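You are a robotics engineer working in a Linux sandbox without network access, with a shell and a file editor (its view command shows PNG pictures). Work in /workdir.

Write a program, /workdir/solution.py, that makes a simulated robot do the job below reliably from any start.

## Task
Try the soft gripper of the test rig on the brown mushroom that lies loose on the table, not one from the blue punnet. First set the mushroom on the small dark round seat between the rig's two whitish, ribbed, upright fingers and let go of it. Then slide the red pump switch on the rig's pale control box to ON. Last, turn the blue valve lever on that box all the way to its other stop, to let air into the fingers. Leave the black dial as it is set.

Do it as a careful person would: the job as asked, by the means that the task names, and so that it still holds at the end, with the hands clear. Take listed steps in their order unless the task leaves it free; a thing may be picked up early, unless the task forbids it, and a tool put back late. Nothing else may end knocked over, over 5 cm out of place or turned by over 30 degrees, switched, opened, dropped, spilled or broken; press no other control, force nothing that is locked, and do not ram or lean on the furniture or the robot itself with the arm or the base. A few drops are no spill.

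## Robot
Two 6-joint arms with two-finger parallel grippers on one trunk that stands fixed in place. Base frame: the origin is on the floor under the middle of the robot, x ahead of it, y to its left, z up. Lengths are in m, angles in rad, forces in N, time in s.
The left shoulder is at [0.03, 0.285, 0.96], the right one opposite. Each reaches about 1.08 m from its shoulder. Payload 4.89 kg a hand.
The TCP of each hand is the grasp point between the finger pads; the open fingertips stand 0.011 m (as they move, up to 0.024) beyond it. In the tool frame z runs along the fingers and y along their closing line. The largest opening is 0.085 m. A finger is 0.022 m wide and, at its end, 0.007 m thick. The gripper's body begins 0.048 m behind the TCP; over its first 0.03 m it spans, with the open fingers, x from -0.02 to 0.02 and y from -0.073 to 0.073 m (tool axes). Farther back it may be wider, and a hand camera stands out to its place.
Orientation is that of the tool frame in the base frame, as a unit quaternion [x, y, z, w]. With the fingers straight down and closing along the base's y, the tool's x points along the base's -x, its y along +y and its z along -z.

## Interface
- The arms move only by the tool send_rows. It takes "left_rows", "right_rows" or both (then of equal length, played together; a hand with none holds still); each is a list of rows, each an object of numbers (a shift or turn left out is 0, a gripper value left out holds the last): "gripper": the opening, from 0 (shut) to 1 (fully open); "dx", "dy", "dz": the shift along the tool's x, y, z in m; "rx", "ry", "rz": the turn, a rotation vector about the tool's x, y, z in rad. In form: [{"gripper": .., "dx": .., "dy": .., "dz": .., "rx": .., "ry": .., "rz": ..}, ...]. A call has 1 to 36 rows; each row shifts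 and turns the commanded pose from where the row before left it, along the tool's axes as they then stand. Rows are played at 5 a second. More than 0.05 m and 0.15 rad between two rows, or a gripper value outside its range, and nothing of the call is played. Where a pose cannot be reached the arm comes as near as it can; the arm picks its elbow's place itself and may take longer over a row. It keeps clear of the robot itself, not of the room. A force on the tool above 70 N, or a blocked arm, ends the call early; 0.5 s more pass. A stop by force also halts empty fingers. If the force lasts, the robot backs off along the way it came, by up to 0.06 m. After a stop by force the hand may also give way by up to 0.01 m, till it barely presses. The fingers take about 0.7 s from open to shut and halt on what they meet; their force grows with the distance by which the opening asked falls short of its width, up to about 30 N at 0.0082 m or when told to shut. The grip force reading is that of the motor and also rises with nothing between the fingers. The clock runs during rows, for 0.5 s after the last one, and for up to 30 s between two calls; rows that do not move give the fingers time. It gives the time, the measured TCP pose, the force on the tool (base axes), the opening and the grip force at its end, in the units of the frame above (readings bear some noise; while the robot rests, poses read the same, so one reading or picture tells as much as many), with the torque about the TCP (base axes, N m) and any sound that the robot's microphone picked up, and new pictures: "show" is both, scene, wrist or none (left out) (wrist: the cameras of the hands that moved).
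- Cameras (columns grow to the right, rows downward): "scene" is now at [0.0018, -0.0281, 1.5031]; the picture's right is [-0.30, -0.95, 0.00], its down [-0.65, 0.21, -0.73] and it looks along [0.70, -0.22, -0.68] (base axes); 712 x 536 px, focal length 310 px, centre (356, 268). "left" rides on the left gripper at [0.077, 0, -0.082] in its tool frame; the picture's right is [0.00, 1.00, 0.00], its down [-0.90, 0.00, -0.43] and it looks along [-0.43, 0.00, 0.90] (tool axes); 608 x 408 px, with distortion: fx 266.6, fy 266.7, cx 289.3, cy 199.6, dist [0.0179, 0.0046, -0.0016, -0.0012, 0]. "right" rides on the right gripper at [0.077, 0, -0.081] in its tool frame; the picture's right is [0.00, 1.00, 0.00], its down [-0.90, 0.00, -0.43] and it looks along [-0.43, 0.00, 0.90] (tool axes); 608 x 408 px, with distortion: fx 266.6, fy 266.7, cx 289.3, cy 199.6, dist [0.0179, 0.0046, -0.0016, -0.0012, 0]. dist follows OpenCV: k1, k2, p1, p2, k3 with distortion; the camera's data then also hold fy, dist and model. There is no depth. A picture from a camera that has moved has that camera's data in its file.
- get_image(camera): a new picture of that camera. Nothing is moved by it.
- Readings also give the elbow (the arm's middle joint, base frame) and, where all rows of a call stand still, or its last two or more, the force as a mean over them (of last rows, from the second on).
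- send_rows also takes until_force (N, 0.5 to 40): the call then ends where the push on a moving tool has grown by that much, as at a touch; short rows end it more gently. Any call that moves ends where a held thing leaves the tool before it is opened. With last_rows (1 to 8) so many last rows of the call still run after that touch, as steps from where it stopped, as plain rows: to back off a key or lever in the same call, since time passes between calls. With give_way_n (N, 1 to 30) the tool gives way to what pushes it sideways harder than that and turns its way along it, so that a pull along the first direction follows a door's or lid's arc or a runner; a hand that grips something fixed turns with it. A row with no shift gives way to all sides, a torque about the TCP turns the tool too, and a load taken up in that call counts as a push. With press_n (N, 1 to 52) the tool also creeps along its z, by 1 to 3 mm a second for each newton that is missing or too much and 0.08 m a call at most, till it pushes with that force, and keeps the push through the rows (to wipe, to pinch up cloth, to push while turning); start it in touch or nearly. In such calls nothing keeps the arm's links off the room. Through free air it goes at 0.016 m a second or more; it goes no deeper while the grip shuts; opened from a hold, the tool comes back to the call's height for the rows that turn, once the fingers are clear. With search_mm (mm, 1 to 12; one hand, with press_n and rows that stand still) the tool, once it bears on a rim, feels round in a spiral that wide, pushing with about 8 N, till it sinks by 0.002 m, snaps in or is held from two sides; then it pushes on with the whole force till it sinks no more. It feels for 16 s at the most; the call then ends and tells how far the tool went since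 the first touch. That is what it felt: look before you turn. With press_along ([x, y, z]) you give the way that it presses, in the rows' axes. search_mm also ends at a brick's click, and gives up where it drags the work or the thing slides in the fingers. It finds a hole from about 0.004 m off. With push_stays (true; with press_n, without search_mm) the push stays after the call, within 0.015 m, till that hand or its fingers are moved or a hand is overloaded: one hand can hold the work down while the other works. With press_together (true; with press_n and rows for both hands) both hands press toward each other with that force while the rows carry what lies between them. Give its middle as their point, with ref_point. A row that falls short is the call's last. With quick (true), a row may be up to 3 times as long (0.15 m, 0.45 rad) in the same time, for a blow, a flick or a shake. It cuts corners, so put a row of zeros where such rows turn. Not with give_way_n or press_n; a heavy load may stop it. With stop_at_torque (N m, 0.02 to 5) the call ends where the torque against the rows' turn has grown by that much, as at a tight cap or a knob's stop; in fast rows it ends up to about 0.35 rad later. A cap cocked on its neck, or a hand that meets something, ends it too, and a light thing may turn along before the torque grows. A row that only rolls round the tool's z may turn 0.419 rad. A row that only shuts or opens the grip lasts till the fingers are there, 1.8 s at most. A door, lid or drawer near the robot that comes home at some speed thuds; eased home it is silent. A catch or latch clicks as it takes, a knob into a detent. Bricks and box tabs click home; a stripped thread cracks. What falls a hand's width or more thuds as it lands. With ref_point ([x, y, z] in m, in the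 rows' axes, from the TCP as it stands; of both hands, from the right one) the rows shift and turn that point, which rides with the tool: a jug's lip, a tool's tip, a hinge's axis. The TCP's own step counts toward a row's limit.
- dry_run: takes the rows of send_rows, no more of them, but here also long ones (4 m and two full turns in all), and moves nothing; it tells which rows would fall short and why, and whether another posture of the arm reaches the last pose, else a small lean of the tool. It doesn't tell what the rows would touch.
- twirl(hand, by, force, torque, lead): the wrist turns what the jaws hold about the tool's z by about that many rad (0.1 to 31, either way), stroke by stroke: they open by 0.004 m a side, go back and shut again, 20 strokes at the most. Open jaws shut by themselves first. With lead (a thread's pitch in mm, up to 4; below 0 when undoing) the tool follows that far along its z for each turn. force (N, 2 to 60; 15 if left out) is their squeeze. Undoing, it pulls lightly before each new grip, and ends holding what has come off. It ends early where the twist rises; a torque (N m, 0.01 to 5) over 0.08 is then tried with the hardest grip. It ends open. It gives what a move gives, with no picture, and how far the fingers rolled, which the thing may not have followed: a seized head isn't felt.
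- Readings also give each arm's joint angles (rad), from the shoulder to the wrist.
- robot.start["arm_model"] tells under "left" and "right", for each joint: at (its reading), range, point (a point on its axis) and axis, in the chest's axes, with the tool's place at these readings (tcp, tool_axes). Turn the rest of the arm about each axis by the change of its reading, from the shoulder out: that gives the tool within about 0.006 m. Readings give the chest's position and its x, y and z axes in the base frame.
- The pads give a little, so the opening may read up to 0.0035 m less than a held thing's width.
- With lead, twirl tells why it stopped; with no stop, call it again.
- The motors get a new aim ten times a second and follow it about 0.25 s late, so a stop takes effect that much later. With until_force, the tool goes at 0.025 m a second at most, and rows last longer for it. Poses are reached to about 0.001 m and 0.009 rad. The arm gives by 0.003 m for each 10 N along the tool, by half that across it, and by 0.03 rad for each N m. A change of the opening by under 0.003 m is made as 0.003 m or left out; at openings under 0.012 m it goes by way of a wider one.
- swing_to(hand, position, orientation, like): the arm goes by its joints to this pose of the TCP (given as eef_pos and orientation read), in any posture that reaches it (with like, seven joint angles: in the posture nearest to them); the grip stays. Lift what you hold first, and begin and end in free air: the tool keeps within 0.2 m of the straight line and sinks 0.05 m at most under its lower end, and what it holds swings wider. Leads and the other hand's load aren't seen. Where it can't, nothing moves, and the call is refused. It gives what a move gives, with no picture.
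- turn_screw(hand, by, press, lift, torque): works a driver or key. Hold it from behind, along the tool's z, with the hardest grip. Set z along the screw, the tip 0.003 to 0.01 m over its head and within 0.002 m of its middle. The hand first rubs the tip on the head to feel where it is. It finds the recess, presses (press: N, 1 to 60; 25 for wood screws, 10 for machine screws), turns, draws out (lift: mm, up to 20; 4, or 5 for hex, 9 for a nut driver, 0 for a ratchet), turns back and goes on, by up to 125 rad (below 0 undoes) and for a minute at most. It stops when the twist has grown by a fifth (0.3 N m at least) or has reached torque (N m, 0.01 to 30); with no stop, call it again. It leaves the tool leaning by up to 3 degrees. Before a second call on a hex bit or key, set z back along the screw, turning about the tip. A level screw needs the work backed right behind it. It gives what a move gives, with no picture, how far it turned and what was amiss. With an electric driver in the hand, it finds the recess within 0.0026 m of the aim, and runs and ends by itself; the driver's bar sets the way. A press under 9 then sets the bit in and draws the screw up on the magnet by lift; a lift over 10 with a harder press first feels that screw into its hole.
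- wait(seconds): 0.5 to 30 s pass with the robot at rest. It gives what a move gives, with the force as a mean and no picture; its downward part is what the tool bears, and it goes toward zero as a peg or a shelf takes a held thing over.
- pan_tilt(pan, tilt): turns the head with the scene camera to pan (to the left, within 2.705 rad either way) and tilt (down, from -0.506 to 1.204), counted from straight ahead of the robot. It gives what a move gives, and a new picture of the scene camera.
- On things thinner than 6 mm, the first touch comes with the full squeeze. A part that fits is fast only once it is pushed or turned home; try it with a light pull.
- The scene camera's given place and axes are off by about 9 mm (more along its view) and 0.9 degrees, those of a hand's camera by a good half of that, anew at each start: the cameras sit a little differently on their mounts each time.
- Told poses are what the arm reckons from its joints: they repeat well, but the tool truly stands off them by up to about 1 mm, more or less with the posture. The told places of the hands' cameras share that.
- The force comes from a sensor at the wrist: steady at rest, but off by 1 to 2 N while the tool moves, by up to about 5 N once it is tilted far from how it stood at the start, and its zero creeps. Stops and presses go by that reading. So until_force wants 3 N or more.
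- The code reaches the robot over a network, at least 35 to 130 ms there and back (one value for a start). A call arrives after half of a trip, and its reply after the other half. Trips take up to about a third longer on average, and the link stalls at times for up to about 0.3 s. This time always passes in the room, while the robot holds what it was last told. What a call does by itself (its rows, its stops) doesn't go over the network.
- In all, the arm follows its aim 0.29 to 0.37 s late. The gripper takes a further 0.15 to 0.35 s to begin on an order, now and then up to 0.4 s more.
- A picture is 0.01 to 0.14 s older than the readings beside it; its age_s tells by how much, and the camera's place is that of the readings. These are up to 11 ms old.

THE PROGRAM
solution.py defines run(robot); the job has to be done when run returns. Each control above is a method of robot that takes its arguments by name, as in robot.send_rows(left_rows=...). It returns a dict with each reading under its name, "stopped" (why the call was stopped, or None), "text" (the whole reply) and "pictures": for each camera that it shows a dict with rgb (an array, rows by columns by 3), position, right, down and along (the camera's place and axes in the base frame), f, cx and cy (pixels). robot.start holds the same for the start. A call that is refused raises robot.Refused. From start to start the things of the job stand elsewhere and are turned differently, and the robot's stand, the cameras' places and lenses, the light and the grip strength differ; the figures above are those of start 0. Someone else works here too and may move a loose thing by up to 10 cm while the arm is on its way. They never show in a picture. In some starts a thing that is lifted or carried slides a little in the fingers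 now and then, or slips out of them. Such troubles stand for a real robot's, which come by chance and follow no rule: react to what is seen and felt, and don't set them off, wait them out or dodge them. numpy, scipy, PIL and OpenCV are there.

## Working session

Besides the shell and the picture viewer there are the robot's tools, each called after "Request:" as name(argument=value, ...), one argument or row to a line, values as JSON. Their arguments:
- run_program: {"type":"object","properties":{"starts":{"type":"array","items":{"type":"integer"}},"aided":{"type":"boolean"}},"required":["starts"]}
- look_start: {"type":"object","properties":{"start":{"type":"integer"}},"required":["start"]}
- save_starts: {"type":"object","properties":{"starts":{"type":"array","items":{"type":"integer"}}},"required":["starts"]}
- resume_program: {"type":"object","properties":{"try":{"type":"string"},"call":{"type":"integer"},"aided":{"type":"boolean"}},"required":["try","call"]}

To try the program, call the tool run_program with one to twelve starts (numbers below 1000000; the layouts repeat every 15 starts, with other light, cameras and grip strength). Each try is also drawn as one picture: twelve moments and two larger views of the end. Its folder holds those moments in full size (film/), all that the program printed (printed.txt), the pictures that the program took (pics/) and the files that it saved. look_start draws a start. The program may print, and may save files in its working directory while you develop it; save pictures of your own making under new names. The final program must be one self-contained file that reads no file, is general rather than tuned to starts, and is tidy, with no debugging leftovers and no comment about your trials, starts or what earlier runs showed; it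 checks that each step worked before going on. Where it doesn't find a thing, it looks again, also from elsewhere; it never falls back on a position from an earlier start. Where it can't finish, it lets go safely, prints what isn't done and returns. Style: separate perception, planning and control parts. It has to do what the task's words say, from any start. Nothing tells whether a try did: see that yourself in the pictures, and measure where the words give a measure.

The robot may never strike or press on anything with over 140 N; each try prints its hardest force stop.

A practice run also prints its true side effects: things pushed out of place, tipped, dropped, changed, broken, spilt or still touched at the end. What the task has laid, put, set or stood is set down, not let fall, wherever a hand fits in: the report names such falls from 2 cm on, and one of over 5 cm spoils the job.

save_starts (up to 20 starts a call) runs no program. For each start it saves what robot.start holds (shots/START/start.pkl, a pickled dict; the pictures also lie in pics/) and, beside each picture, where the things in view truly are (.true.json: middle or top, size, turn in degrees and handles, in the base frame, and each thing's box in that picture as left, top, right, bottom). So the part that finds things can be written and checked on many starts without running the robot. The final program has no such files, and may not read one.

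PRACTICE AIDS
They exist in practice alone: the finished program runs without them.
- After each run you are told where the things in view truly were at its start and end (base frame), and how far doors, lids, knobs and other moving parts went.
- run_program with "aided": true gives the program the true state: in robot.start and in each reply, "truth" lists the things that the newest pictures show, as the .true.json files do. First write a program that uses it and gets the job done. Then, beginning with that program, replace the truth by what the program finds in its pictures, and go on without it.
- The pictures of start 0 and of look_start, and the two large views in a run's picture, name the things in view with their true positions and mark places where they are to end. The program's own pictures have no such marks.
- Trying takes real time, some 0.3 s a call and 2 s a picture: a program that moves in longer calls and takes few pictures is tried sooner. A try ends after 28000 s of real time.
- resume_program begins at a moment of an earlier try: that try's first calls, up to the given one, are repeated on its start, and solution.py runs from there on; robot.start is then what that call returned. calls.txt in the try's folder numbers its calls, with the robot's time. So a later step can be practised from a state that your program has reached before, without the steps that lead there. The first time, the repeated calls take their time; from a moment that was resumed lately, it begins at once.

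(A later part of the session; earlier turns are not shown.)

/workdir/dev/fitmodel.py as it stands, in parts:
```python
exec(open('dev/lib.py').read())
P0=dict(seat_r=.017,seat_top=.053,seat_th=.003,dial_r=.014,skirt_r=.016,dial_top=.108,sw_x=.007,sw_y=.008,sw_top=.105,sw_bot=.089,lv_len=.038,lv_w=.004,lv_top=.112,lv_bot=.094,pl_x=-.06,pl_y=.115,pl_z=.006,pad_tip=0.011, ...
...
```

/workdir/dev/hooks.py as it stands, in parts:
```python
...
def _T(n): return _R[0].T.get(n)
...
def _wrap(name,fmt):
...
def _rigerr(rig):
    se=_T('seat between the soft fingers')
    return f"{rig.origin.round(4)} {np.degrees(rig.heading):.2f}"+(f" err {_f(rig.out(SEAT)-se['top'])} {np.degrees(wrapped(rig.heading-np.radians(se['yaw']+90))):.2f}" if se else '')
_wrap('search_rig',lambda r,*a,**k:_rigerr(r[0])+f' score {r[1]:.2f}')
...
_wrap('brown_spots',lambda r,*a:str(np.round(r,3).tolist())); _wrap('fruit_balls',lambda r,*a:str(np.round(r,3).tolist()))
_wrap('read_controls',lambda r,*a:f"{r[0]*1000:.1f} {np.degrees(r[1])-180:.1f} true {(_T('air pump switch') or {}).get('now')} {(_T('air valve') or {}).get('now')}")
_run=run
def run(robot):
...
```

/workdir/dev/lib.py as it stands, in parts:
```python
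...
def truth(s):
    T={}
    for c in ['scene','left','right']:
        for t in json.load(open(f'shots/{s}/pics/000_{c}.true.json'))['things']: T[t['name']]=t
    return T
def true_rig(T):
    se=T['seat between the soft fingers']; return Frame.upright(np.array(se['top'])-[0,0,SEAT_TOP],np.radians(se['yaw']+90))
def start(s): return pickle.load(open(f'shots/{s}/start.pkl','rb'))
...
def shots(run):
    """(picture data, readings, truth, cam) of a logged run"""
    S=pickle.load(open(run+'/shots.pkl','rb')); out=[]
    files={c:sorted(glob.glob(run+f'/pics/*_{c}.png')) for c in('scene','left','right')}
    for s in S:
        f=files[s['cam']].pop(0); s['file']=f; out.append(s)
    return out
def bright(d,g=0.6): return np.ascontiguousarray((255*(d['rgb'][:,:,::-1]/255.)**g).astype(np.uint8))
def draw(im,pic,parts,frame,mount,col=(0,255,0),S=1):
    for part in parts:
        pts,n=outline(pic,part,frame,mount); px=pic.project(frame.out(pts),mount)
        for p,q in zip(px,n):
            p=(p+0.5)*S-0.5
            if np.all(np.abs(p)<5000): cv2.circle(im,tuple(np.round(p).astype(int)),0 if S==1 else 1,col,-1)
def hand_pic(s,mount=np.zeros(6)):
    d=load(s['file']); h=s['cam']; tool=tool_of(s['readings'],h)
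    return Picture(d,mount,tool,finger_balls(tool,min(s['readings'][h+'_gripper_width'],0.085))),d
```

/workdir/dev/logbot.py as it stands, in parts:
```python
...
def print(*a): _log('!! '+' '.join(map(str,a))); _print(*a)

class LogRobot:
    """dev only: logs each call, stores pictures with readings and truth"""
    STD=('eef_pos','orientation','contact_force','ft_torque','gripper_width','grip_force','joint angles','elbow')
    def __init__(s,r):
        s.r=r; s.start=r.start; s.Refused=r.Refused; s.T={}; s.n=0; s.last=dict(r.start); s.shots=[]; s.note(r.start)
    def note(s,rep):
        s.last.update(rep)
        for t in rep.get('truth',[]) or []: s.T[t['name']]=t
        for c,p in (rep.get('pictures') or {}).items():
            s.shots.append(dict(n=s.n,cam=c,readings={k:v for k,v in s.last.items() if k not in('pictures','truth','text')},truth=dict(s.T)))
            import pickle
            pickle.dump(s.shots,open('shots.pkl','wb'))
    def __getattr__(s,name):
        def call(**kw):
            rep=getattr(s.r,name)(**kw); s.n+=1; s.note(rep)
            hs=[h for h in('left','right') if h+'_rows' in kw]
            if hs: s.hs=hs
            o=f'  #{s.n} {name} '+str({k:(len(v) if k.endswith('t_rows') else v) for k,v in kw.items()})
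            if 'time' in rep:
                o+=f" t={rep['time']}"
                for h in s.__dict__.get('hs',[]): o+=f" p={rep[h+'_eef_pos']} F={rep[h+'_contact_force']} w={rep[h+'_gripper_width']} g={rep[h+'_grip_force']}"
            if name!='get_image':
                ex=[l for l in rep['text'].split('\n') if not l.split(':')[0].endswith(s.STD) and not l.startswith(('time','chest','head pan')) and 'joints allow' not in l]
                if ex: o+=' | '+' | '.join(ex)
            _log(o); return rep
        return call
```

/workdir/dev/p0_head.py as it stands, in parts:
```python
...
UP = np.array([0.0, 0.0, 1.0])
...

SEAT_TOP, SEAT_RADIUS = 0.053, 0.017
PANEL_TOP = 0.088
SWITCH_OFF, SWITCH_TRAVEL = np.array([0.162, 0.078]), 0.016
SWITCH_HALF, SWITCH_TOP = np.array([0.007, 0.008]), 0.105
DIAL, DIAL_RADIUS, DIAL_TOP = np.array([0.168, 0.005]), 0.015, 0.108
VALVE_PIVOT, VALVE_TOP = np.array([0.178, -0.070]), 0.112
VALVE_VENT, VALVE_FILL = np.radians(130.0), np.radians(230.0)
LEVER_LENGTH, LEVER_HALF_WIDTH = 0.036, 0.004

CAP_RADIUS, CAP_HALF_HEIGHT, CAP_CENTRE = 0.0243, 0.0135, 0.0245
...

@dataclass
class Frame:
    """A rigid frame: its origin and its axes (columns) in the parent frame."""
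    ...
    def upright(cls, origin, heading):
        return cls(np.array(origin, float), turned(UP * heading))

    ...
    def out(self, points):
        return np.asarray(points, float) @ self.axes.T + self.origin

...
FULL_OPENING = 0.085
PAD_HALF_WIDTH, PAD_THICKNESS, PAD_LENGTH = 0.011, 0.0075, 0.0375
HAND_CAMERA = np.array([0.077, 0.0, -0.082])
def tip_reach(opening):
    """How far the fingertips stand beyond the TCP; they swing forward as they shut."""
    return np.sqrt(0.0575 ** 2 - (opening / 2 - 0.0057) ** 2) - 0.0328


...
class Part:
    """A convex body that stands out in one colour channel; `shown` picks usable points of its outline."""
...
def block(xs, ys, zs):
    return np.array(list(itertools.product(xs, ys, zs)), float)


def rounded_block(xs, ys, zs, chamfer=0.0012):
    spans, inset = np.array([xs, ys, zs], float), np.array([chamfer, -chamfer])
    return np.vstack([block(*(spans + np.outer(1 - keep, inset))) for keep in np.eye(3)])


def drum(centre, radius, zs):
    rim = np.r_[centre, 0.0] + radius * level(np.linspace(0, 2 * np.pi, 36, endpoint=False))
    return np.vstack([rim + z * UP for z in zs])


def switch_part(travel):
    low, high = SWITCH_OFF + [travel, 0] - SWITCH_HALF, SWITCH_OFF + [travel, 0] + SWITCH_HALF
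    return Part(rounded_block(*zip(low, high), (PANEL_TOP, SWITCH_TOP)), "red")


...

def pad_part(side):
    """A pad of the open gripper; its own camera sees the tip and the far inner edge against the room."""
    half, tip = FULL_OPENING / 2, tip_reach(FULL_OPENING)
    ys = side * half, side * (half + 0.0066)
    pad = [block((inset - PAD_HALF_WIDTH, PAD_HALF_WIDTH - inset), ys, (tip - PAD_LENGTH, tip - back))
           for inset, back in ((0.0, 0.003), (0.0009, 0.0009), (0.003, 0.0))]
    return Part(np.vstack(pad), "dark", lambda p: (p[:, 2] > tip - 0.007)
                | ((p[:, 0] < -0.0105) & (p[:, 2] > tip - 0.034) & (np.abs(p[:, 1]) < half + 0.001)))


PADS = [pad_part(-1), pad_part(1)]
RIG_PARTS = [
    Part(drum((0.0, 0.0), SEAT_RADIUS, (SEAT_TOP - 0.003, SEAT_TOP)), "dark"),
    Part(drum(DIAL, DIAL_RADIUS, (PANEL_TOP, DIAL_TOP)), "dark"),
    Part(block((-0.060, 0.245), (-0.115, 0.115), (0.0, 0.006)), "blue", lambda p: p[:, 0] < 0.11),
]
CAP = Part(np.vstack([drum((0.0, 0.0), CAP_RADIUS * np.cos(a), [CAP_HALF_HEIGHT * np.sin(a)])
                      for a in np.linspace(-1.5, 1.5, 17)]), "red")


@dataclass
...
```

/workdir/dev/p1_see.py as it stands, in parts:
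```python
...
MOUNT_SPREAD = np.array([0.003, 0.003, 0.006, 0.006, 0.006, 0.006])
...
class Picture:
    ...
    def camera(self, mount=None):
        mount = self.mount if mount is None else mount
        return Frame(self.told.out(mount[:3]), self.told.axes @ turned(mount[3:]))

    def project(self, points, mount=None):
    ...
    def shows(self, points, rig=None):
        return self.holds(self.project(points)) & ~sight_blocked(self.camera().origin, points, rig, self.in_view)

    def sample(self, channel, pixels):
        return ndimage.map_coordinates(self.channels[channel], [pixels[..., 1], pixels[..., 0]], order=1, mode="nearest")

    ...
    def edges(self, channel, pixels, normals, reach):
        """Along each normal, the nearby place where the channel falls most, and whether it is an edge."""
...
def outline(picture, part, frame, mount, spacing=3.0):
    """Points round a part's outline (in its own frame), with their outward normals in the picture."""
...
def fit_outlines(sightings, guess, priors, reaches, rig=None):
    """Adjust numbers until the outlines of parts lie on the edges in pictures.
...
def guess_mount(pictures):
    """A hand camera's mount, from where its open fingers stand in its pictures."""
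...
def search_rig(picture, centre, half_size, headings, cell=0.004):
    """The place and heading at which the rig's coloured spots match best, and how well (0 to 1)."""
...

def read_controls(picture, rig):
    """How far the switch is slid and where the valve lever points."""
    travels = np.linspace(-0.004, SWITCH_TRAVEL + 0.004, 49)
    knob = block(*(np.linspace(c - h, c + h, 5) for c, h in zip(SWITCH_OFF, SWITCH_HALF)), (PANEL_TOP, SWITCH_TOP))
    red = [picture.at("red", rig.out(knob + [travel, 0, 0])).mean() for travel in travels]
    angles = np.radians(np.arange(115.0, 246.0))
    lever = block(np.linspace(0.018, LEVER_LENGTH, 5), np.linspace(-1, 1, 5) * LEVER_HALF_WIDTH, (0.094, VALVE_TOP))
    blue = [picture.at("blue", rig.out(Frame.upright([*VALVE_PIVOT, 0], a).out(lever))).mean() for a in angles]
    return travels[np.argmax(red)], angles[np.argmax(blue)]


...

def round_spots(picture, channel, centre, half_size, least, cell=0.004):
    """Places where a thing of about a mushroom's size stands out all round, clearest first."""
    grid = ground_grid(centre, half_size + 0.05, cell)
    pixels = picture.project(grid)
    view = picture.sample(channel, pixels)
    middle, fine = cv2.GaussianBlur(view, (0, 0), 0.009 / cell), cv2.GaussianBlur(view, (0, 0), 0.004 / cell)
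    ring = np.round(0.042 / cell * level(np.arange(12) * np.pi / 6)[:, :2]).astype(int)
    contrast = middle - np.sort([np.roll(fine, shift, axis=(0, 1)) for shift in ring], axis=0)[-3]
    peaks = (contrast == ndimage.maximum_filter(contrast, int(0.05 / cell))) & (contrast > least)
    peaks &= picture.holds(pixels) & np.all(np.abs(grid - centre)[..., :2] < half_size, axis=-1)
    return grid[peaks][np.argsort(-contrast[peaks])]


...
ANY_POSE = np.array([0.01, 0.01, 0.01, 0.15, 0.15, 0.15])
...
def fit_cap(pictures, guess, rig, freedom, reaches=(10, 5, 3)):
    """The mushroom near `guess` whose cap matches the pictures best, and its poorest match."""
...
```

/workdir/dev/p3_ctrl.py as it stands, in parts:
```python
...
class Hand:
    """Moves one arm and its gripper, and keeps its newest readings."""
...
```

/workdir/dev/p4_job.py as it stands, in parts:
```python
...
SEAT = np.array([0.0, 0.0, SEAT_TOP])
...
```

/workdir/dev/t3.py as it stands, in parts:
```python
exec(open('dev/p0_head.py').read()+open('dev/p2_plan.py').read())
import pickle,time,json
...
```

```bash
cd /workdir && python3 - <<'E'
s=open('dev/p0_head.py').read()
s=s.replace("SEAT_TOP, SEAT_RADIUS = 0.053, 0.017","SEAT_TOP, SEAT_RADIUS = 0.0545, 0.017")
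s=s.replace("np.array([0.007, 0.008]), 0.105","np.array([0.0065, 0.0087]), 0.105")
s=s.replace("DIAL, DIAL_RADIUS, DIAL_TOP = np.array([0.168, 0.005]), 0.015, 0.108","DIAL, DIAL_TOP = np.array([0.168, 0.005]), 0.1095")
s=s.replace("np.array([0.178, -0.070]), 0.112","np.array([0.178, -0.070]), 0.113").replace("= 0.036, 0.004\n","= 0.039, 0.0043\n")
a=s.index('def switch_part'); b=s.index('CAP = Part')
s=s[:a]+'''def pad_part(side):
    """A pad of the open gripper; its own camera sees the tip and the far inner edge against the room."""
    half, tip = FULL_OPENING / 2, tip_reach(FULL_OPENING)
    ys = side * half, side * (half + PAD_THICKNESS)
    pad = [block((inset - PAD_HALF_WIDTH, PAD_HALF_WIDTH - inset), ys, (tip - PAD_LENGTH, tip - back))
           for inset, back in ((0.0, 0.004), (0.0012, 0.0012), (0.004, 0.0))]
    return Part(np.vstack(pad), "dark", lambda p: (p[:, 2] > tip - 0.007)
                | ((p[:, 0] < -0.01) & (p[:, 2] > tip - 0.034) & (np.abs(p[:, 1]) < half + 0.001)))


PADS = [pad_part(-1), pad_part(1)]
RIG_PARTS = [
    Part(drum((0.0, 0.0), SEAT_RADIUS, (SEAT_TOP - 0.0025, SEAT_TOP + 0.0005)), "dark"),
    Part(np.vstack([drum(DIAL, 0.0168, (PANEL_TOP, PANEL_TOP + 0.003)), drum(DIAL, 0.0132, [DIAL_TOP])]), "dark"),
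    Part(block((-0.0592, 0.245), (-0.1136, 0.1136), (0.0, 0.0085)), "blue", lambda p: p[:, 0] < 0.11),
]
SWITCH = Part(rounded_block(*np.outer(SWITCH_HALF, (-1, 1)), (PANEL_TOP, SWITCH_TOP)), "red")
LEVER = Part(rounded_block((0.0, LEVER_LENGTH), (-LEVER_HALF_WIDTH, LEVER_HALF_WIDTH), (0.095, VALVE_TOP)), "blue",
             lambda p: p[:, 0] > 0.016)
'''+s[b:]
s=s.replace('''@dataclass
class Mushroom''','''def switch_frame(rig, travel):
    return Frame(rig.out([SWITCH_OFF[0] + travel, SWITCH_OFF[1], 0.0]), rig.axes)


def lever_frame(rig, angle):
    return Frame.upright(rig.out([*VALVE_PIVOT, 0.0]), rig.heading + angle)


@dataclass
class Mushroom''')
s=s.replace("PAD_HALF_WIDTH, PAD_THICKNESS, PAD_LENGTH = 0.011, 0.0075, 0.0375","PAD_HALF_WIDTH, PAD_THICKNESS, PAD_LENGTH = 0.0108, 0.0069, 0.0375").replace("** 2) - 0.0328","** 2) - 0.0336")
open('dev/p0_head.py','w').write(s)
s=open('dev/p1_see.py').read()
a=s.index('def read_controls'); b=s.index('def round_spots')
s=s[:a]+'''def read_control(picture, rig, part, frame_at, settings):
    """The setting at which a moving part's outline matches best, and how well."""
    def contrast(setting):
        frame = frame_at(rig, setting)
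        points, normals = outline(picture, part, frame, picture.mount)
        pixels = picture.project(frame.out(points))
        return np.mean(picture.sample(part.channel, pixels - 3 * normals)
                       - picture.sample(part.channel, pixels + 3 * normals))

    guess = max(settings, key=contrast)
    numbers, shares = fit_outlines([(picture, [part], lambda n: (frame_at(rig, n[0]), picture.mount))], [guess],
                                   lambda n: (n - guess) / np.ptp(settings), (5, 3), rig)
    return numbers[0], shares[0]


def read_switch(picture, rig):
    return read_control(picture, rig, SWITCH, switch_frame, np.linspace(0.0, SWITCH_TRAVEL, 17))


def read_valve(picture, rig):
    return read_control(picture, rig, LEVER, lever_frame, np.linspace(VALVE_VENT, VALVE_FILL, 41))


def measure_rig(pictures, rough):
    """The rig's place and the hand camera's mount from close pictures, and their poorest match."""
    mount = guess_mount(pictures)
    for picture in pictures:
        picture.mount = mount
    headings = rough.heading + np.radians(np.arange(-12.0, 12.1))
    rig, _ = max((search_rig(p, rough.origin, 0.08, headings, 0.002) for p in pictures), key=lambda found: found[1])
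    travel, angle = (max((read(p, rig) for p in pictures), key=lambda r: r[1])[0] for read in (read_switch, read_valve))
    guess = np.r_[mount, rig.origin, rig.heading, travel, angle]

    def rig_at(numbers):
        return Frame.upright(numbers[6:9], numbers[9])

    sightings = [sighting for p in pictures for sighting in (
        (p, RIG_PARTS, lambda n: (rig_at(n), n[:6])),
        (p, [SWITCH], lambda n: (switch_frame(rig_at(n), n[10]), n[:6])),
        (p, [LEVER], lambda n: (lever_frame(rig_at(n), n[11]), n[:6])),
        (p, PADS, lambda n, tool=p.tool: (tool, n[:6])))]
    numbers, shares = fit_outlines(sightings, guess, lambda n: np.r_[2 * n[:6] / MOUNT_SPREAD, (n - guess)[6:] / 0.05],
                                   (8, 5, 3, 3), rig)
    return rig_at(numbers), numbers[:6], np.reshape(shares, (len(pictures), -1)).mean(axis=1).min()


'''+s[b:]
open('dev/p1_see.py','w').write(s)
s=open('dev/lib.py').read().replace("-[0,0,SEAT_TOP]","-[0,0,0.053]"); open('dev/lib.py','w').write(s)
s=open('dev/hooks.py').read().replace("rig.out(SEAT)-se","rig.out([0,0,0.053])-se")
a=s.index("_wrap('read_controls'"); b=s.index('_run=run')
s=s[:a]+'''_wrap('read_switch',lambda r,*a:f"{r[0]*1000:.1f} match {r[1]:.2f} true {(_T('air pump switch') or {}).get('now')}")
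_wrap('read_valve',lambda r,*a:f"{np.degrees(r[0])-180:.1f} match {r[1]:.2f} true {(_T('air valve') or {}).get('now')}")
'''+s[b:]
open('dev/hooks.py','w').write(s)
s=open('dev/logbot.py').read().replace("'joint angles','elbow')","'joint angles','elbow','mean force')"); open('dev/logbot.py','w').write(s)
E
cat > dev/t14.py <<'E'
exec(open('dev/lib.py').read())
print(tip_reach(0.085),tip_reach(0))
rows=[]
for run,h,st in (('004_start0','right',0),('004_start1','left',1),('004_start1','right',1)):
    S=[s for s in shots('runs/'+run) if s['cam']==h][1:]; rig0=true_rig(truth(st))
    rig,m,mt=measure_rig([hand_pic(s)[0] for s in S[:2]],rig0); print(((rig.origin-rig0.origin)*1000).round(1),np.degrees(rig.heading-rig0.heading).round(2),(m*1000).round(1),mt)
    row=[]
    for s in S[2:]:
        pic,d=hand_pic(s,m); T=s['truth']
        if s['readings'][h+'_gripper_width']<0.01 or len(row)>=9: print('  ',np.round(read_switch(pic,rig),4),T['air pump switch']['now'],np.round(read_valve(pic,rig)*np.array([57.3,1]),2),T['air valve']['now']); continue
        g=Mushroom(np.array(T['brown mushroom']['centre'])+0.0055*UP,UP); r,mt=fit_cap([pic],g,rig,ANY_POSE)
        Z=np.linalg.norm(pic.camera().origin-g.centre)*11; c=pic.project(r.centre)*Z
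        im=cv2.resize(bright(d),None,fx=Z,fy=Z,interpolation=cv2.INTER_CUBIC); draw(im,pic,[CAP],r.frame,m,S=Z); draw(im,pic,[CAP],g.frame,m,(0,0,255),S=Z)
        row.append(cv2.getRectSubPix(im,(210,210),tuple(c)))
    rows.append(np.hstack(row+[row[0]*0]*(9-len(row))))
cv2.imwrite('/tmp/m.png',np.vstack(rows))
E
python3 dev/t14.py
```

```text
0.01058155723828666 0.023616780755299403
[-0.1  0.8 -0. ] 0.03 [ 3.2 -2.6 -4.4 -1.3 10.4  5.3] 0.8678309433759034
   [0.0002 0.7509] 0.0 [130.16   0.65] -50.0
   [0.0147 0.8573] 0.016 [130.06   0.57] -50.0
   [0.0145 0.8652] 0.016 [130.41   0.56] -50.0
   [0.0145 0.8355] 0.016 [130.29   0.59] -50.0
   [0.0146 0.8539] 0.016 [130.16   0.59] -50.0
[-0.2  0.2  1.2] 0.05 [ -4.2  -0.4 -10.8  -7.6  -6.2   3.5] 0.8180747633517257
   [0.0163 0.639 ] 0.016 [131.05   0.69] -50.0
   [0.0161 0.7198] 0.016 [130.66   0.72] -50.0
   [0.0162 0.6252] 0.016 [229.23   0.92] 50.0
[-0.3 -0.1  1.1] 0.1 [ 2.   3.8  2.9 -0.5  3.6  6.4] 0.750152483475403
```

View /tmp/m.png

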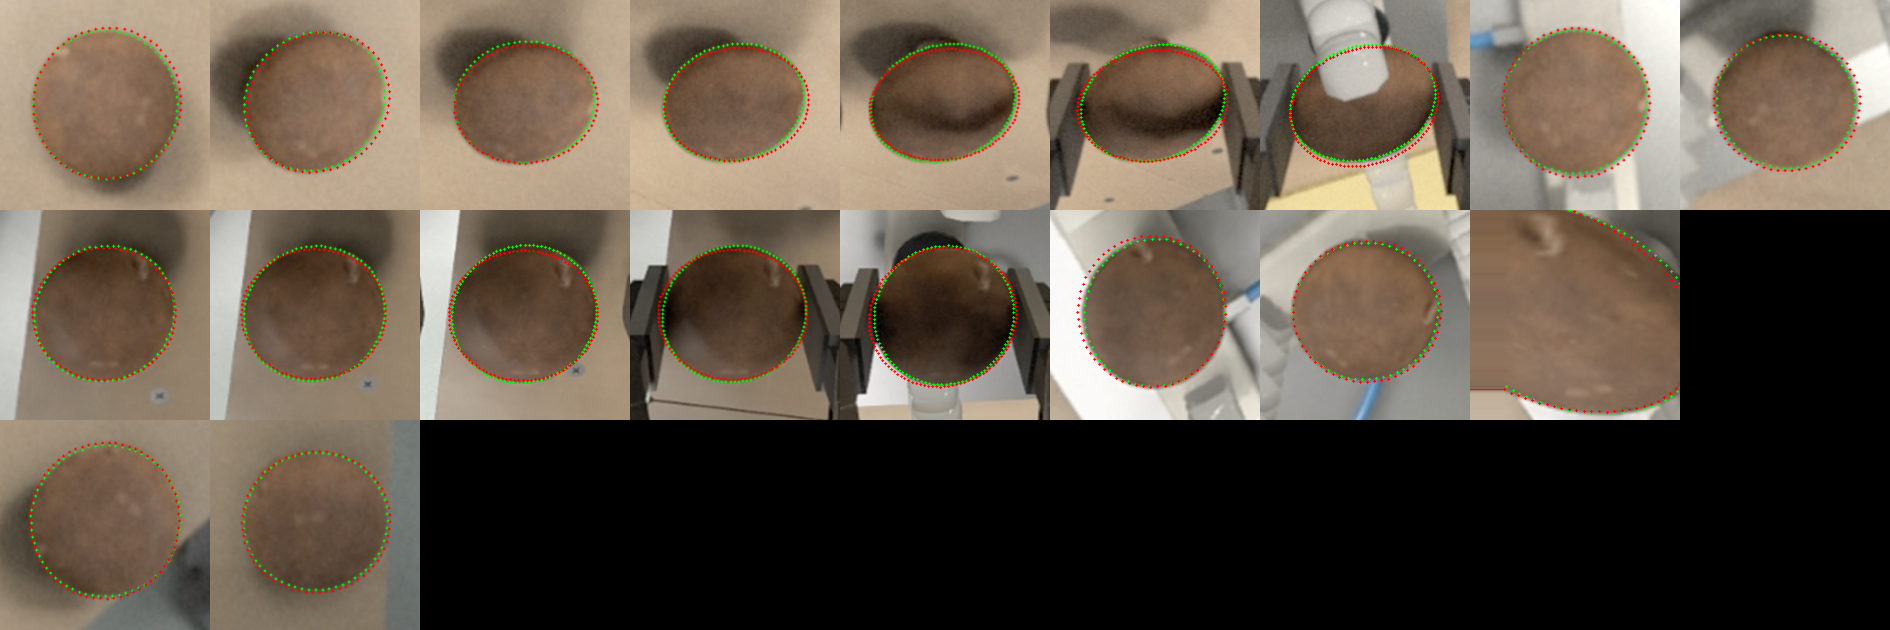

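```bash
cd /workdir && cat > dev/fitcap.py <<'E'
exec(open('dev/lib.py').read())
def cap(a,b1,b2): return Part(np.vstack([drum((0,0),a*np.cos(t),[(b1 if t>0 else b2)*np.sin(t)]) for t in np.linspace(-1.5,1.5,17)]),'red')
obs=[];G=0
for run in sys.argv[1:]:
  st=int(run.split('start')[1]); rig0=true_rig(truth(st%15))
  for h in('left','right'):
    S=[s for s in shots('runs/'+run) if s['cam']==h][1:]
    if len(S)<4: continue
    rig,m,mt=measure_rig([hand_pic(s)[0] for s in S[:2]],rig0); last=None
    for s in S[2:]:
        T=s['truth']['brown mushroom']
        if s['readings'][h+'_gripper_width']<0.06 or T['tilt']>1: continue
        if T['centre']!=last: G+=1; last=T['centre']
        obs.append((G-1,hand_pic(s,m)[0],np.array(T['centre'])-0.019*UP+(rig.origin-rig0.origin),rig))
x=np.r_[0.024,0.015,0.015,0.023,np.zeros(2*G)]
for sym in (0,0,1):
    E=[]
    for g,pic,foot,rig in obs:
        fr=Frame.upright(foot+np.r_[x[4+2*g:6+2*g],x[3]],0); pts,nr=outline(pic,cap(*x[:3]),fr,pic.mount); keep=pic.shows(fr.out(pts),rig)
        tg,f=pic.edges('red',pic.project(fr.out(pts)[keep]),nr[keep],5)
        if f.sum()>20: E.append((g,pic,foot,nr[keep][f],tg[f]))
    def miss(x): C=cap(*x[:3]).corners; return [(pic.project(C+foot+np.r_[x[4+2*g:6+2*g],x[3]])@nr.T).max(0)-np.sum(tg*nr,1) for g,pic,foot,nr,tg in E]
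    x=least_squares(lambda x:np.r_[np.concatenate(miss(x)),x[4:]/0.0002,sym*(x[1]-x[2])*1e7],x,loss='soft_l1',x_scale='jac').x
    print(x[:4].round(4),np.round([np.sqrt(np.mean(r**2)) for r in miss(x)],1))
E
python3 dev/fitcap.py 004_start0 004_start1
```

```text
[0.0238 0.0166 0.0151 0.0227] [0.8 0.8 0.7 1.  1.4 0.5 1.1 0.8 1.  1.2 1.3 0.9 0.7]
[0.0238 0.0169 0.0146 0.0226] [0.8 0.8 0.6 1.  1.4 0.5 1.2 0.9 1.  1.2 1.3 0.9 0.7]
[0.0238 0.0161 0.0161 0.0231] [0.8 0.8 0.6 1.  1.5 0.5 1.1 0.8 1.  1.2 1.3 0.9 0.7]
```

```bash
cd /workdir && grep -m1 "stopped in row" runs/004_start1/log.txt; sed -n 30,37p runs/004_start1/calls.txt | cut -c1-150; cat > dev/e3.py <<'E'

def run(robot):
    h=Hand(robot,'left',dict(robot.start)) if 'arm_model' in robot.start else None
    print(list(robot.start))
    def op(w):
        r=robot.send_rows(left_rows=[{'gripper':w/0.085}]*3); return r['left_gripper_width'],r['left_grip_force']
    for w in (0.047,0.046,0.0455,0.045,0.044,0.043,0.042):
        op(0.053); print(w,op(w),robot.wait(seconds=1)['left_grip_force'])
    op(0.07); robot.send_rows(left_rows=[{'dz':-0.02}]*4)
E
cat dev/p0_head.py dev/p1_see.py dev/p2_plan.py dev/p3_ctrl.py dev/e3.py > solution.py
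```

```text
  #59 send_rows {'left_rows': 16, 'until_force': 5} t=136.6 p=[0.8614, -0.0195, 0.9183] F=[-1.1, -1.0, 0.7] w=0.0 g=15.9 | heard: click | stopped in row 10 (left hand): the force on the tool changed by as much as was asked; the commanded pose now lies on the row's line, as far along as the tool got
30 72.1 s send_rows
31 73.2 s wait
32 73.4 s get_image
33 75.2 s send_rows
34 76.8 s send_rows
35 78.6 s send_rows
36 79.7 s wait
37 79.9 s get_image
```

Request:
resume_program(
  try="004_start1",
  call=32,
  aided=true,
)

```text
start 1: the program ran to its end; ended at 114 s after 23 calls; force stops 0; side effects: none; picture: runs/005_start1/film.png
truly, at the start (base frame, m): brown mushroom middle [0.377, 0.186, 0.819], turned 75.0 degrees; seat between the soft fingers top [0.705, -0.1, 0.853], turned -90.0 degrees; air pump switch middle [0.867, -0.022, 0.897], slid to 0.0 (shut 0.0, open 0.016); air valve middle [0.875, -0.16, 0.901], turned to -50.0 degrees (shut -50.0, open 50.0); tester lever middle [0.602, -0.33, 1.122], turned to -0.0 degrees (shut 0.0, open 90.0); force gauge middle [0.511, -0.28, 1.042], slid to -0.0 (shut 0.0, open 0.065); gauge zero key middle [0.478, -0.296, 0.995], slid to -0.0 (shut 0.0, open 0.002); gauge power key middle [0.478, -0.264, 0.995], slid to -0.0 (shut 0.0, open 0.002); right soft finger tip middle [0.705, -0.146, 0.908], turned to -0.0 degrees (shut 0.0, open 40.0); right soft finger upper link middle [0.705, -0.147, 0.885], turned to -0.1 degrees (shut 0.0, open 40.0); right soft finger lower link middle [0.705, -0.147, 0.862], turned to -0.1 degrees (shut 0.0, open 40.0); left soft finger tip middle [0.705, -0.054, 0.908], turned to -0.0 degrees (shut 0.0, open 40.0)
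truly, at the end (base frame, m): brown mushroom middle [0.377, 0.186, 0.819], turned 75.0 degrees; seat between the soft fingers top [0.705, -0.1, 0.853], turned -90.0 degrees; air pump switch middle [0.867, -0.022, 0.897], slid to 0.0 (shut 0.0, open 0.016); air valve middle [0.875, -0.16, 0.901], turned to -50.0 degrees (shut -50.0, open 50.0); tester lever middle [0.602, -0.33, 1.122], turned to -0.0 degrees (shut 0.0, open 90.0); force gauge middle [0.511, -0.28, 1.042], slid to -0.0 (shut 0.0, open 0.065); left soft finger upper link middle [0.705, -0.053, 0.885], turned to -0.1 degrees (shut 0.0, open 40.0); left soft finger tip middle [0.705, -0.054, 0.908], turned to -0.0 degrees (shut 0.0, open 40.0); left soft finger lower link middle [0.705, -0.053, 0.862], turned to -0.1 degrees (shut 0.0, open 40.0); gauge zero key middle [0.478, -0.296, 0.995], slid to -0.0 (shut 0.0, open 0.002); left soft finger root middle [0.705, -0.053, 0.839], turned to -0.2 degrees (shut 0.0, open 40.0); gauge power key middle [0.478, -0.264, 0.995], slid to -0.0 (shut 0.0, open 0.002)
truly, parts that move: air pump switch slides from 0 (shut) to 16 (open) mm: 0 at the start, 0 to 0 on the way, 0 at the end; air valve turns from -50 (shut) to 50 (open) degrees: -50 at the start, -50 to -50 on the way, -50 at the end; tester lever turns from 0 (shut) to 90 (open) degrees: -0 at the start, -0 to -0 on the way, -0 at the end; force gauge slides from 0 (shut) to 65 (open) mm: -0 at the start, -0 to -0 on the way, -0 at the end; gauge zero key slides from 0 (shut) to 2 (open) mm: -0 at the start, -0 to -0 on the way, -0 at the end; gauge power key slides from 0 (shut) to 2 (open) mm: -0 at the start, -0 to -0 on the way, -0 at the end; right soft finger tip turns from 0 (shut) to 40 (open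) degrees: -0 at the start, -0 to -0 on the way, -0 at the end; right soft finger upper link turns from 0 (shut) to 40 (open) degrees: -0.1 at the start, -0.1 to -0.1 on the way, -0.1 at the end
['stopped', 'text', 'time', 'left_eef_pos', 'left_orientation', 'left_contact_force', 'left_ft_torque', 'left_gripper_width', 'left_grip_force', 'left_joint angles', 'left_elbow', 'right_eef_pos', 'right_orientation', 'right_contact_force', 'right_ft_torque', 'right_gripper_width', 'right_grip_force', 'right_joint angles', 'right_elbow', 'chest position', 'chest axes', 'head pan, tilt', 'taken', 'truth', 'pictures', 'arm_model']
0.047 (0.0477, 0.4) 0.1
0.046 (0.0485, 0.2) 0.7
0.0455 (0.0464, 0.4) 0.1
0.045 (0.046, 1.1) 1.3
0.044 (0.0536, 1.4) 1.2
0.043 (0.0445, 2.2) 1.3
0.042 (0.0441, 3.5) 3.2
```

```bash
cd /workdir && sed -i 's/for w in (0.047.*/for w in (0.044,0.042,0.041,0.040,0.039,0.037,0.0):/; /print(list/d' dev/e3.py && cat dev/p0_head.py dev/p1_see.py dev/p2_plan.py dev/p3_ctrl.py dev/e3.py > solution.py
```

```text
(no output)
```

Request:
resume_program(
  try="004_start1",
  call=32,
  aided=true,
)

```text
start 1: the program ran to its end; ended at 117 s after 23 calls; force stops 0; side effects: mushroom broken; picture: runs/006_start1/film.png
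truly, at the start (base frame, m): brown mushroom middle [0.377, 0.186, 0.819], turned 75.0 degrees; seat between the soft fingers top [0.705, -0.1, 0.853], turned -90.0 degrees; air pump switch middle [0.867, -0.022, 0.897], slid to 0.0 (shut 0.0, open 0.016); air valve middle [0.875, -0.16, 0.901], turned to -50.0 degrees (shut -50.0, open 50.0); tester lever middle [0.602, -0.33, 1.122], turned to -0.0 degrees (shut 0.0, open 90.0); force gauge middle [0.511, -0.28, 1.042], slid to -0.0 (shut 0.0, open 0.065); gauge zero key middle [0.478, -0.296, 0.995], slid to -0.0 (shut 0.0, open 0.002); gauge power key middle [0.478, -0.264, 0.995], slid to -0.0 (shut 0.0, open 0.002); right soft finger tip middle [0.705, -0.146, 0.908], turned to -0.0 degrees (shut 0.0, open 40.0); right soft finger upper link middle [0.705, -0.147, 0.885], turned to -0.1 degrees (shut 0.0, open 40.0); right soft finger lower link middle [0.705, -0.147, 0.862], turned to -0.1 degrees (shut 0.0, open 40.0); left soft finger tip middle [0.705, -0.054, 0.908], turned to -0.0 degrees (shut 0.0, open 40.0)
truly, at the end (base frame, m): brown mushroom middle [0.378, 0.186, 0.819], turned 75.0 degrees; seat between the soft fingers top [0.705, -0.1, 0.853], turned -90.0 degrees; air pump switch middle [0.867, -0.022, 0.897], slid to 0.0 (shut 0.0, open 0.016); air valve middle [0.875, -0.16, 0.901], turned to -50.0 degrees (shut -50.0, open 50.0); tester lever middle [0.602, -0.33, 1.122], turned to -0.0 degrees (shut 0.0, open 90.0); force gauge middle [0.511, -0.28, 1.042], slid to -0.0 (shut 0.0, open 0.065); left soft finger upper link middle [0.705, -0.053, 0.885], turned to -0.1 degrees (shut 0.0, open 40.0); left soft finger tip middle [0.705, -0.054, 0.908], turned to -0.0 degrees (shut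 0.0, open 40.0); left soft finger lower link middle [0.705, -0.053, 0.862], turned to -0.1 degrees (shut 0.0, open 40.0); gauge zero key middle [0.478, -0.296, 0.995], slid to -0.0 (shut 0.0, open 0.002); left soft finger root middle [0.705, -0.053, 0.839], turned to -0.2 degrees (shut 0.0, open 40.0); gauge power key middle [0.478, -0.264, 0.995], slid to -0.0 (shut 0.0, open 0.002)
truly, parts that move: air pump switch slides from 0 (shut) to 16 (open) mm: 0 at the start, 0 to 0 on the way, 0 at the end; air valve turns from -50 (shut) to 50 (open) degrees: -50 at the start, -50 to -50 on the way, -50 at the end; tester lever turns from 0 (shut) to 90 (open) degrees: -0 at the start, -0 to -0 on the way, -0 at the end; force gauge slides from 0 (shut) to 65 (open) mm: -0 at the start, -0 to -0 on the way, -0 at the end; gauge zero key slides from 0 (shut) to 2 (open) mm: -0 at the start, -0 to -0 on the way, -0 at the end; gauge power key slides from 0 (shut) to 2 (open) mm: -0 at the start, -0 to -0 on the way, -0 at the end; right soft finger tip turns from 0 (shut) to 40 (open) degrees: -0 at the start, -0 to -0 on the way, -0 at the end; right soft finger upper link turns from 0 (shut) to 40 (open) degrees: -0.1 at the start, -0.1 to -0.1 on the way, -0.1 at the end
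0.044 (0.0464, 2.7) 2.5
0.042 (0.0452, 6.8) 5.8
0.041 (0.0448, 8.8) 8.8
0.04 (0.0445, 8.9) 9.3
0.039 (0.0445, 11.3) 11.7
0.037 (0.0428, 12.6) 13.2
0.0 (0.0365, 21.0) 21.6
```

```bash
cd /workdir && sed -i 's/for w in (0.044.*/for w in (0.043,0.043,0.043,0.042,0.042,0.040,0.039):/' dev/e3.py && cat dev/p0_head.py dev/p1_see.py dev/p2_plan.py dev/p3_ctrl.py dev/e3.py > solution.py
```

```text
(no output)
```

Request:
resume_program(
  try="004_start1",
  call=32,
  aided=true,
)

```text
start 1: the program ran to its end; ended at 116 s after 23 calls; force stops 0; side effects: none; picture: runs/007_start1/film.png
truly, at the start (base frame, m): brown mushroom middle [0.377, 0.186, 0.819], turned 75.0 degrees; seat between the soft fingers top [0.705, -0.1, 0.853], turned -90.0 degrees; air pump switch middle [0.867, -0.022, 0.897], slid to 0.0 (shut 0.0, open 0.016); air valve middle [0.875, -0.16, 0.901], turned to -50.0 degrees (shut -50.0, open 50.0); tester lever middle [0.602, -0.33, 1.122], turned to -0.0 degrees (shut 0.0, open 90.0); force gauge middle [0.511, -0.28, 1.042], slid to -0.0 (shut 0.0, open 0.065); gauge zero key middle [0.478, -0.296, 0.995], slid to -0.0 (shut 0.0, open 0.002); gauge power key middle [0.478, -0.264, 0.995], slid to -0.0 (shut 0.0, open 0.002); right soft finger tip middle [0.705, -0.146, 0.908], turned to -0.0 degrees (shut 0.0, open 40.0); right soft finger upper link middle [0.705, -0.147, 0.885], turned to -0.1 degrees (shut 0.0, open 40.0); right soft finger lower link middle [0.705, -0.147, 0.862], turned to -0.1 degrees (shut 0.0, open 40.0); left soft finger tip middle [0.705, -0.054, 0.908], turned to -0.0 degrees (shut 0.0, open 40.0)
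truly, at the end (base frame, m): brown mushroom middle [0.377, 0.186, 0.819], turned 75.0 degrees; seat between the soft fingers top [0.705, -0.1, 0.853], turned -90.0 degrees; air pump switch middle [0.867, -0.022, 0.897], slid to 0.0 (shut 0.0, open 0.016); air valve middle [0.875, -0.16, 0.901], turned to -50.0 degrees (shut -50.0, open 50.0); tester lever middle [0.602, -0.33, 1.122], turned to -0.0 degrees (shut 0.0, open 90.0); force gauge middle [0.511, -0.28, 1.042], slid to -0.0 (shut 0.0, open 0.065); left soft finger tip middle [0.705, -0.054, 0.908], turned to -0.0 degrees (shut 0.0, open 40.0); left soft finger upper link middle [0.705, -0.053, 0.885], turned to -0.1 degrees (shut 0.0, open 40.0); left soft finger lower link middle [0.705, -0.053, 0.862], turned to -0.1 degrees (shut 0.0, open 40.0); gauge zero key middle [0.478, -0.296, 0.995], slid to -0.0 (shut 0.0, open 0.002); left soft finger root middle [0.705, -0.053, 0.839], turned to -0.2 degrees (shut 0.0, open 40.0); gauge power key middle [0.478, -0.264, 0.995], slid to -0.0 (shut 0.0, open 0.002)
truly, parts that move: air pump switch slides from 0 (shut) to 16 (open) mm: 0 at the start, 0 to 0 on the way, 0 at the end; air valve turns from -50 (shut) to 50 (open) degrees: -50 at the start, -50 to -50 on the way, -50 at the end; tester lever turns from 0 (shut) to 90 (open) degrees: -0 at the start, -0 to -0 on the way, -0 at the end; force gauge slides from 0 (shut) to 65 (open) mm: -0 at the start, -0 to -0 on the way, -0 at the end; gauge zero key slides from 0 (shut) to 2 (open) mm: -0 at the start, -0 to -0 on the way, -0 at the end; gauge power key slides from 0 (shut) to 2 (open) mm: -0 at the start, -0 to -0 on the way, -0 at the end; right soft finger tip turns from 0 (shut) to 40 (open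) degrees: -0 at the start, -0 to -0 on the way, -0 at the end; right soft finger upper link turns from 0 (shut) to 40 (open) degrees: -0.1 at the start, -0.1 to -0.1 on the way, -0.1 at the end
0.043 (0.0456, 3.8) 3.7
0.043 (0.0456, 5.4) 4.4
0.043 (0.0456, 4.7) 4.7
0.042 (0.0452, 6.1) 6.5
0.042 (0.0452, 6.2) 6.6
0.04 (0.0445, 9.3) 10.0
0.039 (0.0445, 11.8) 11.9
```

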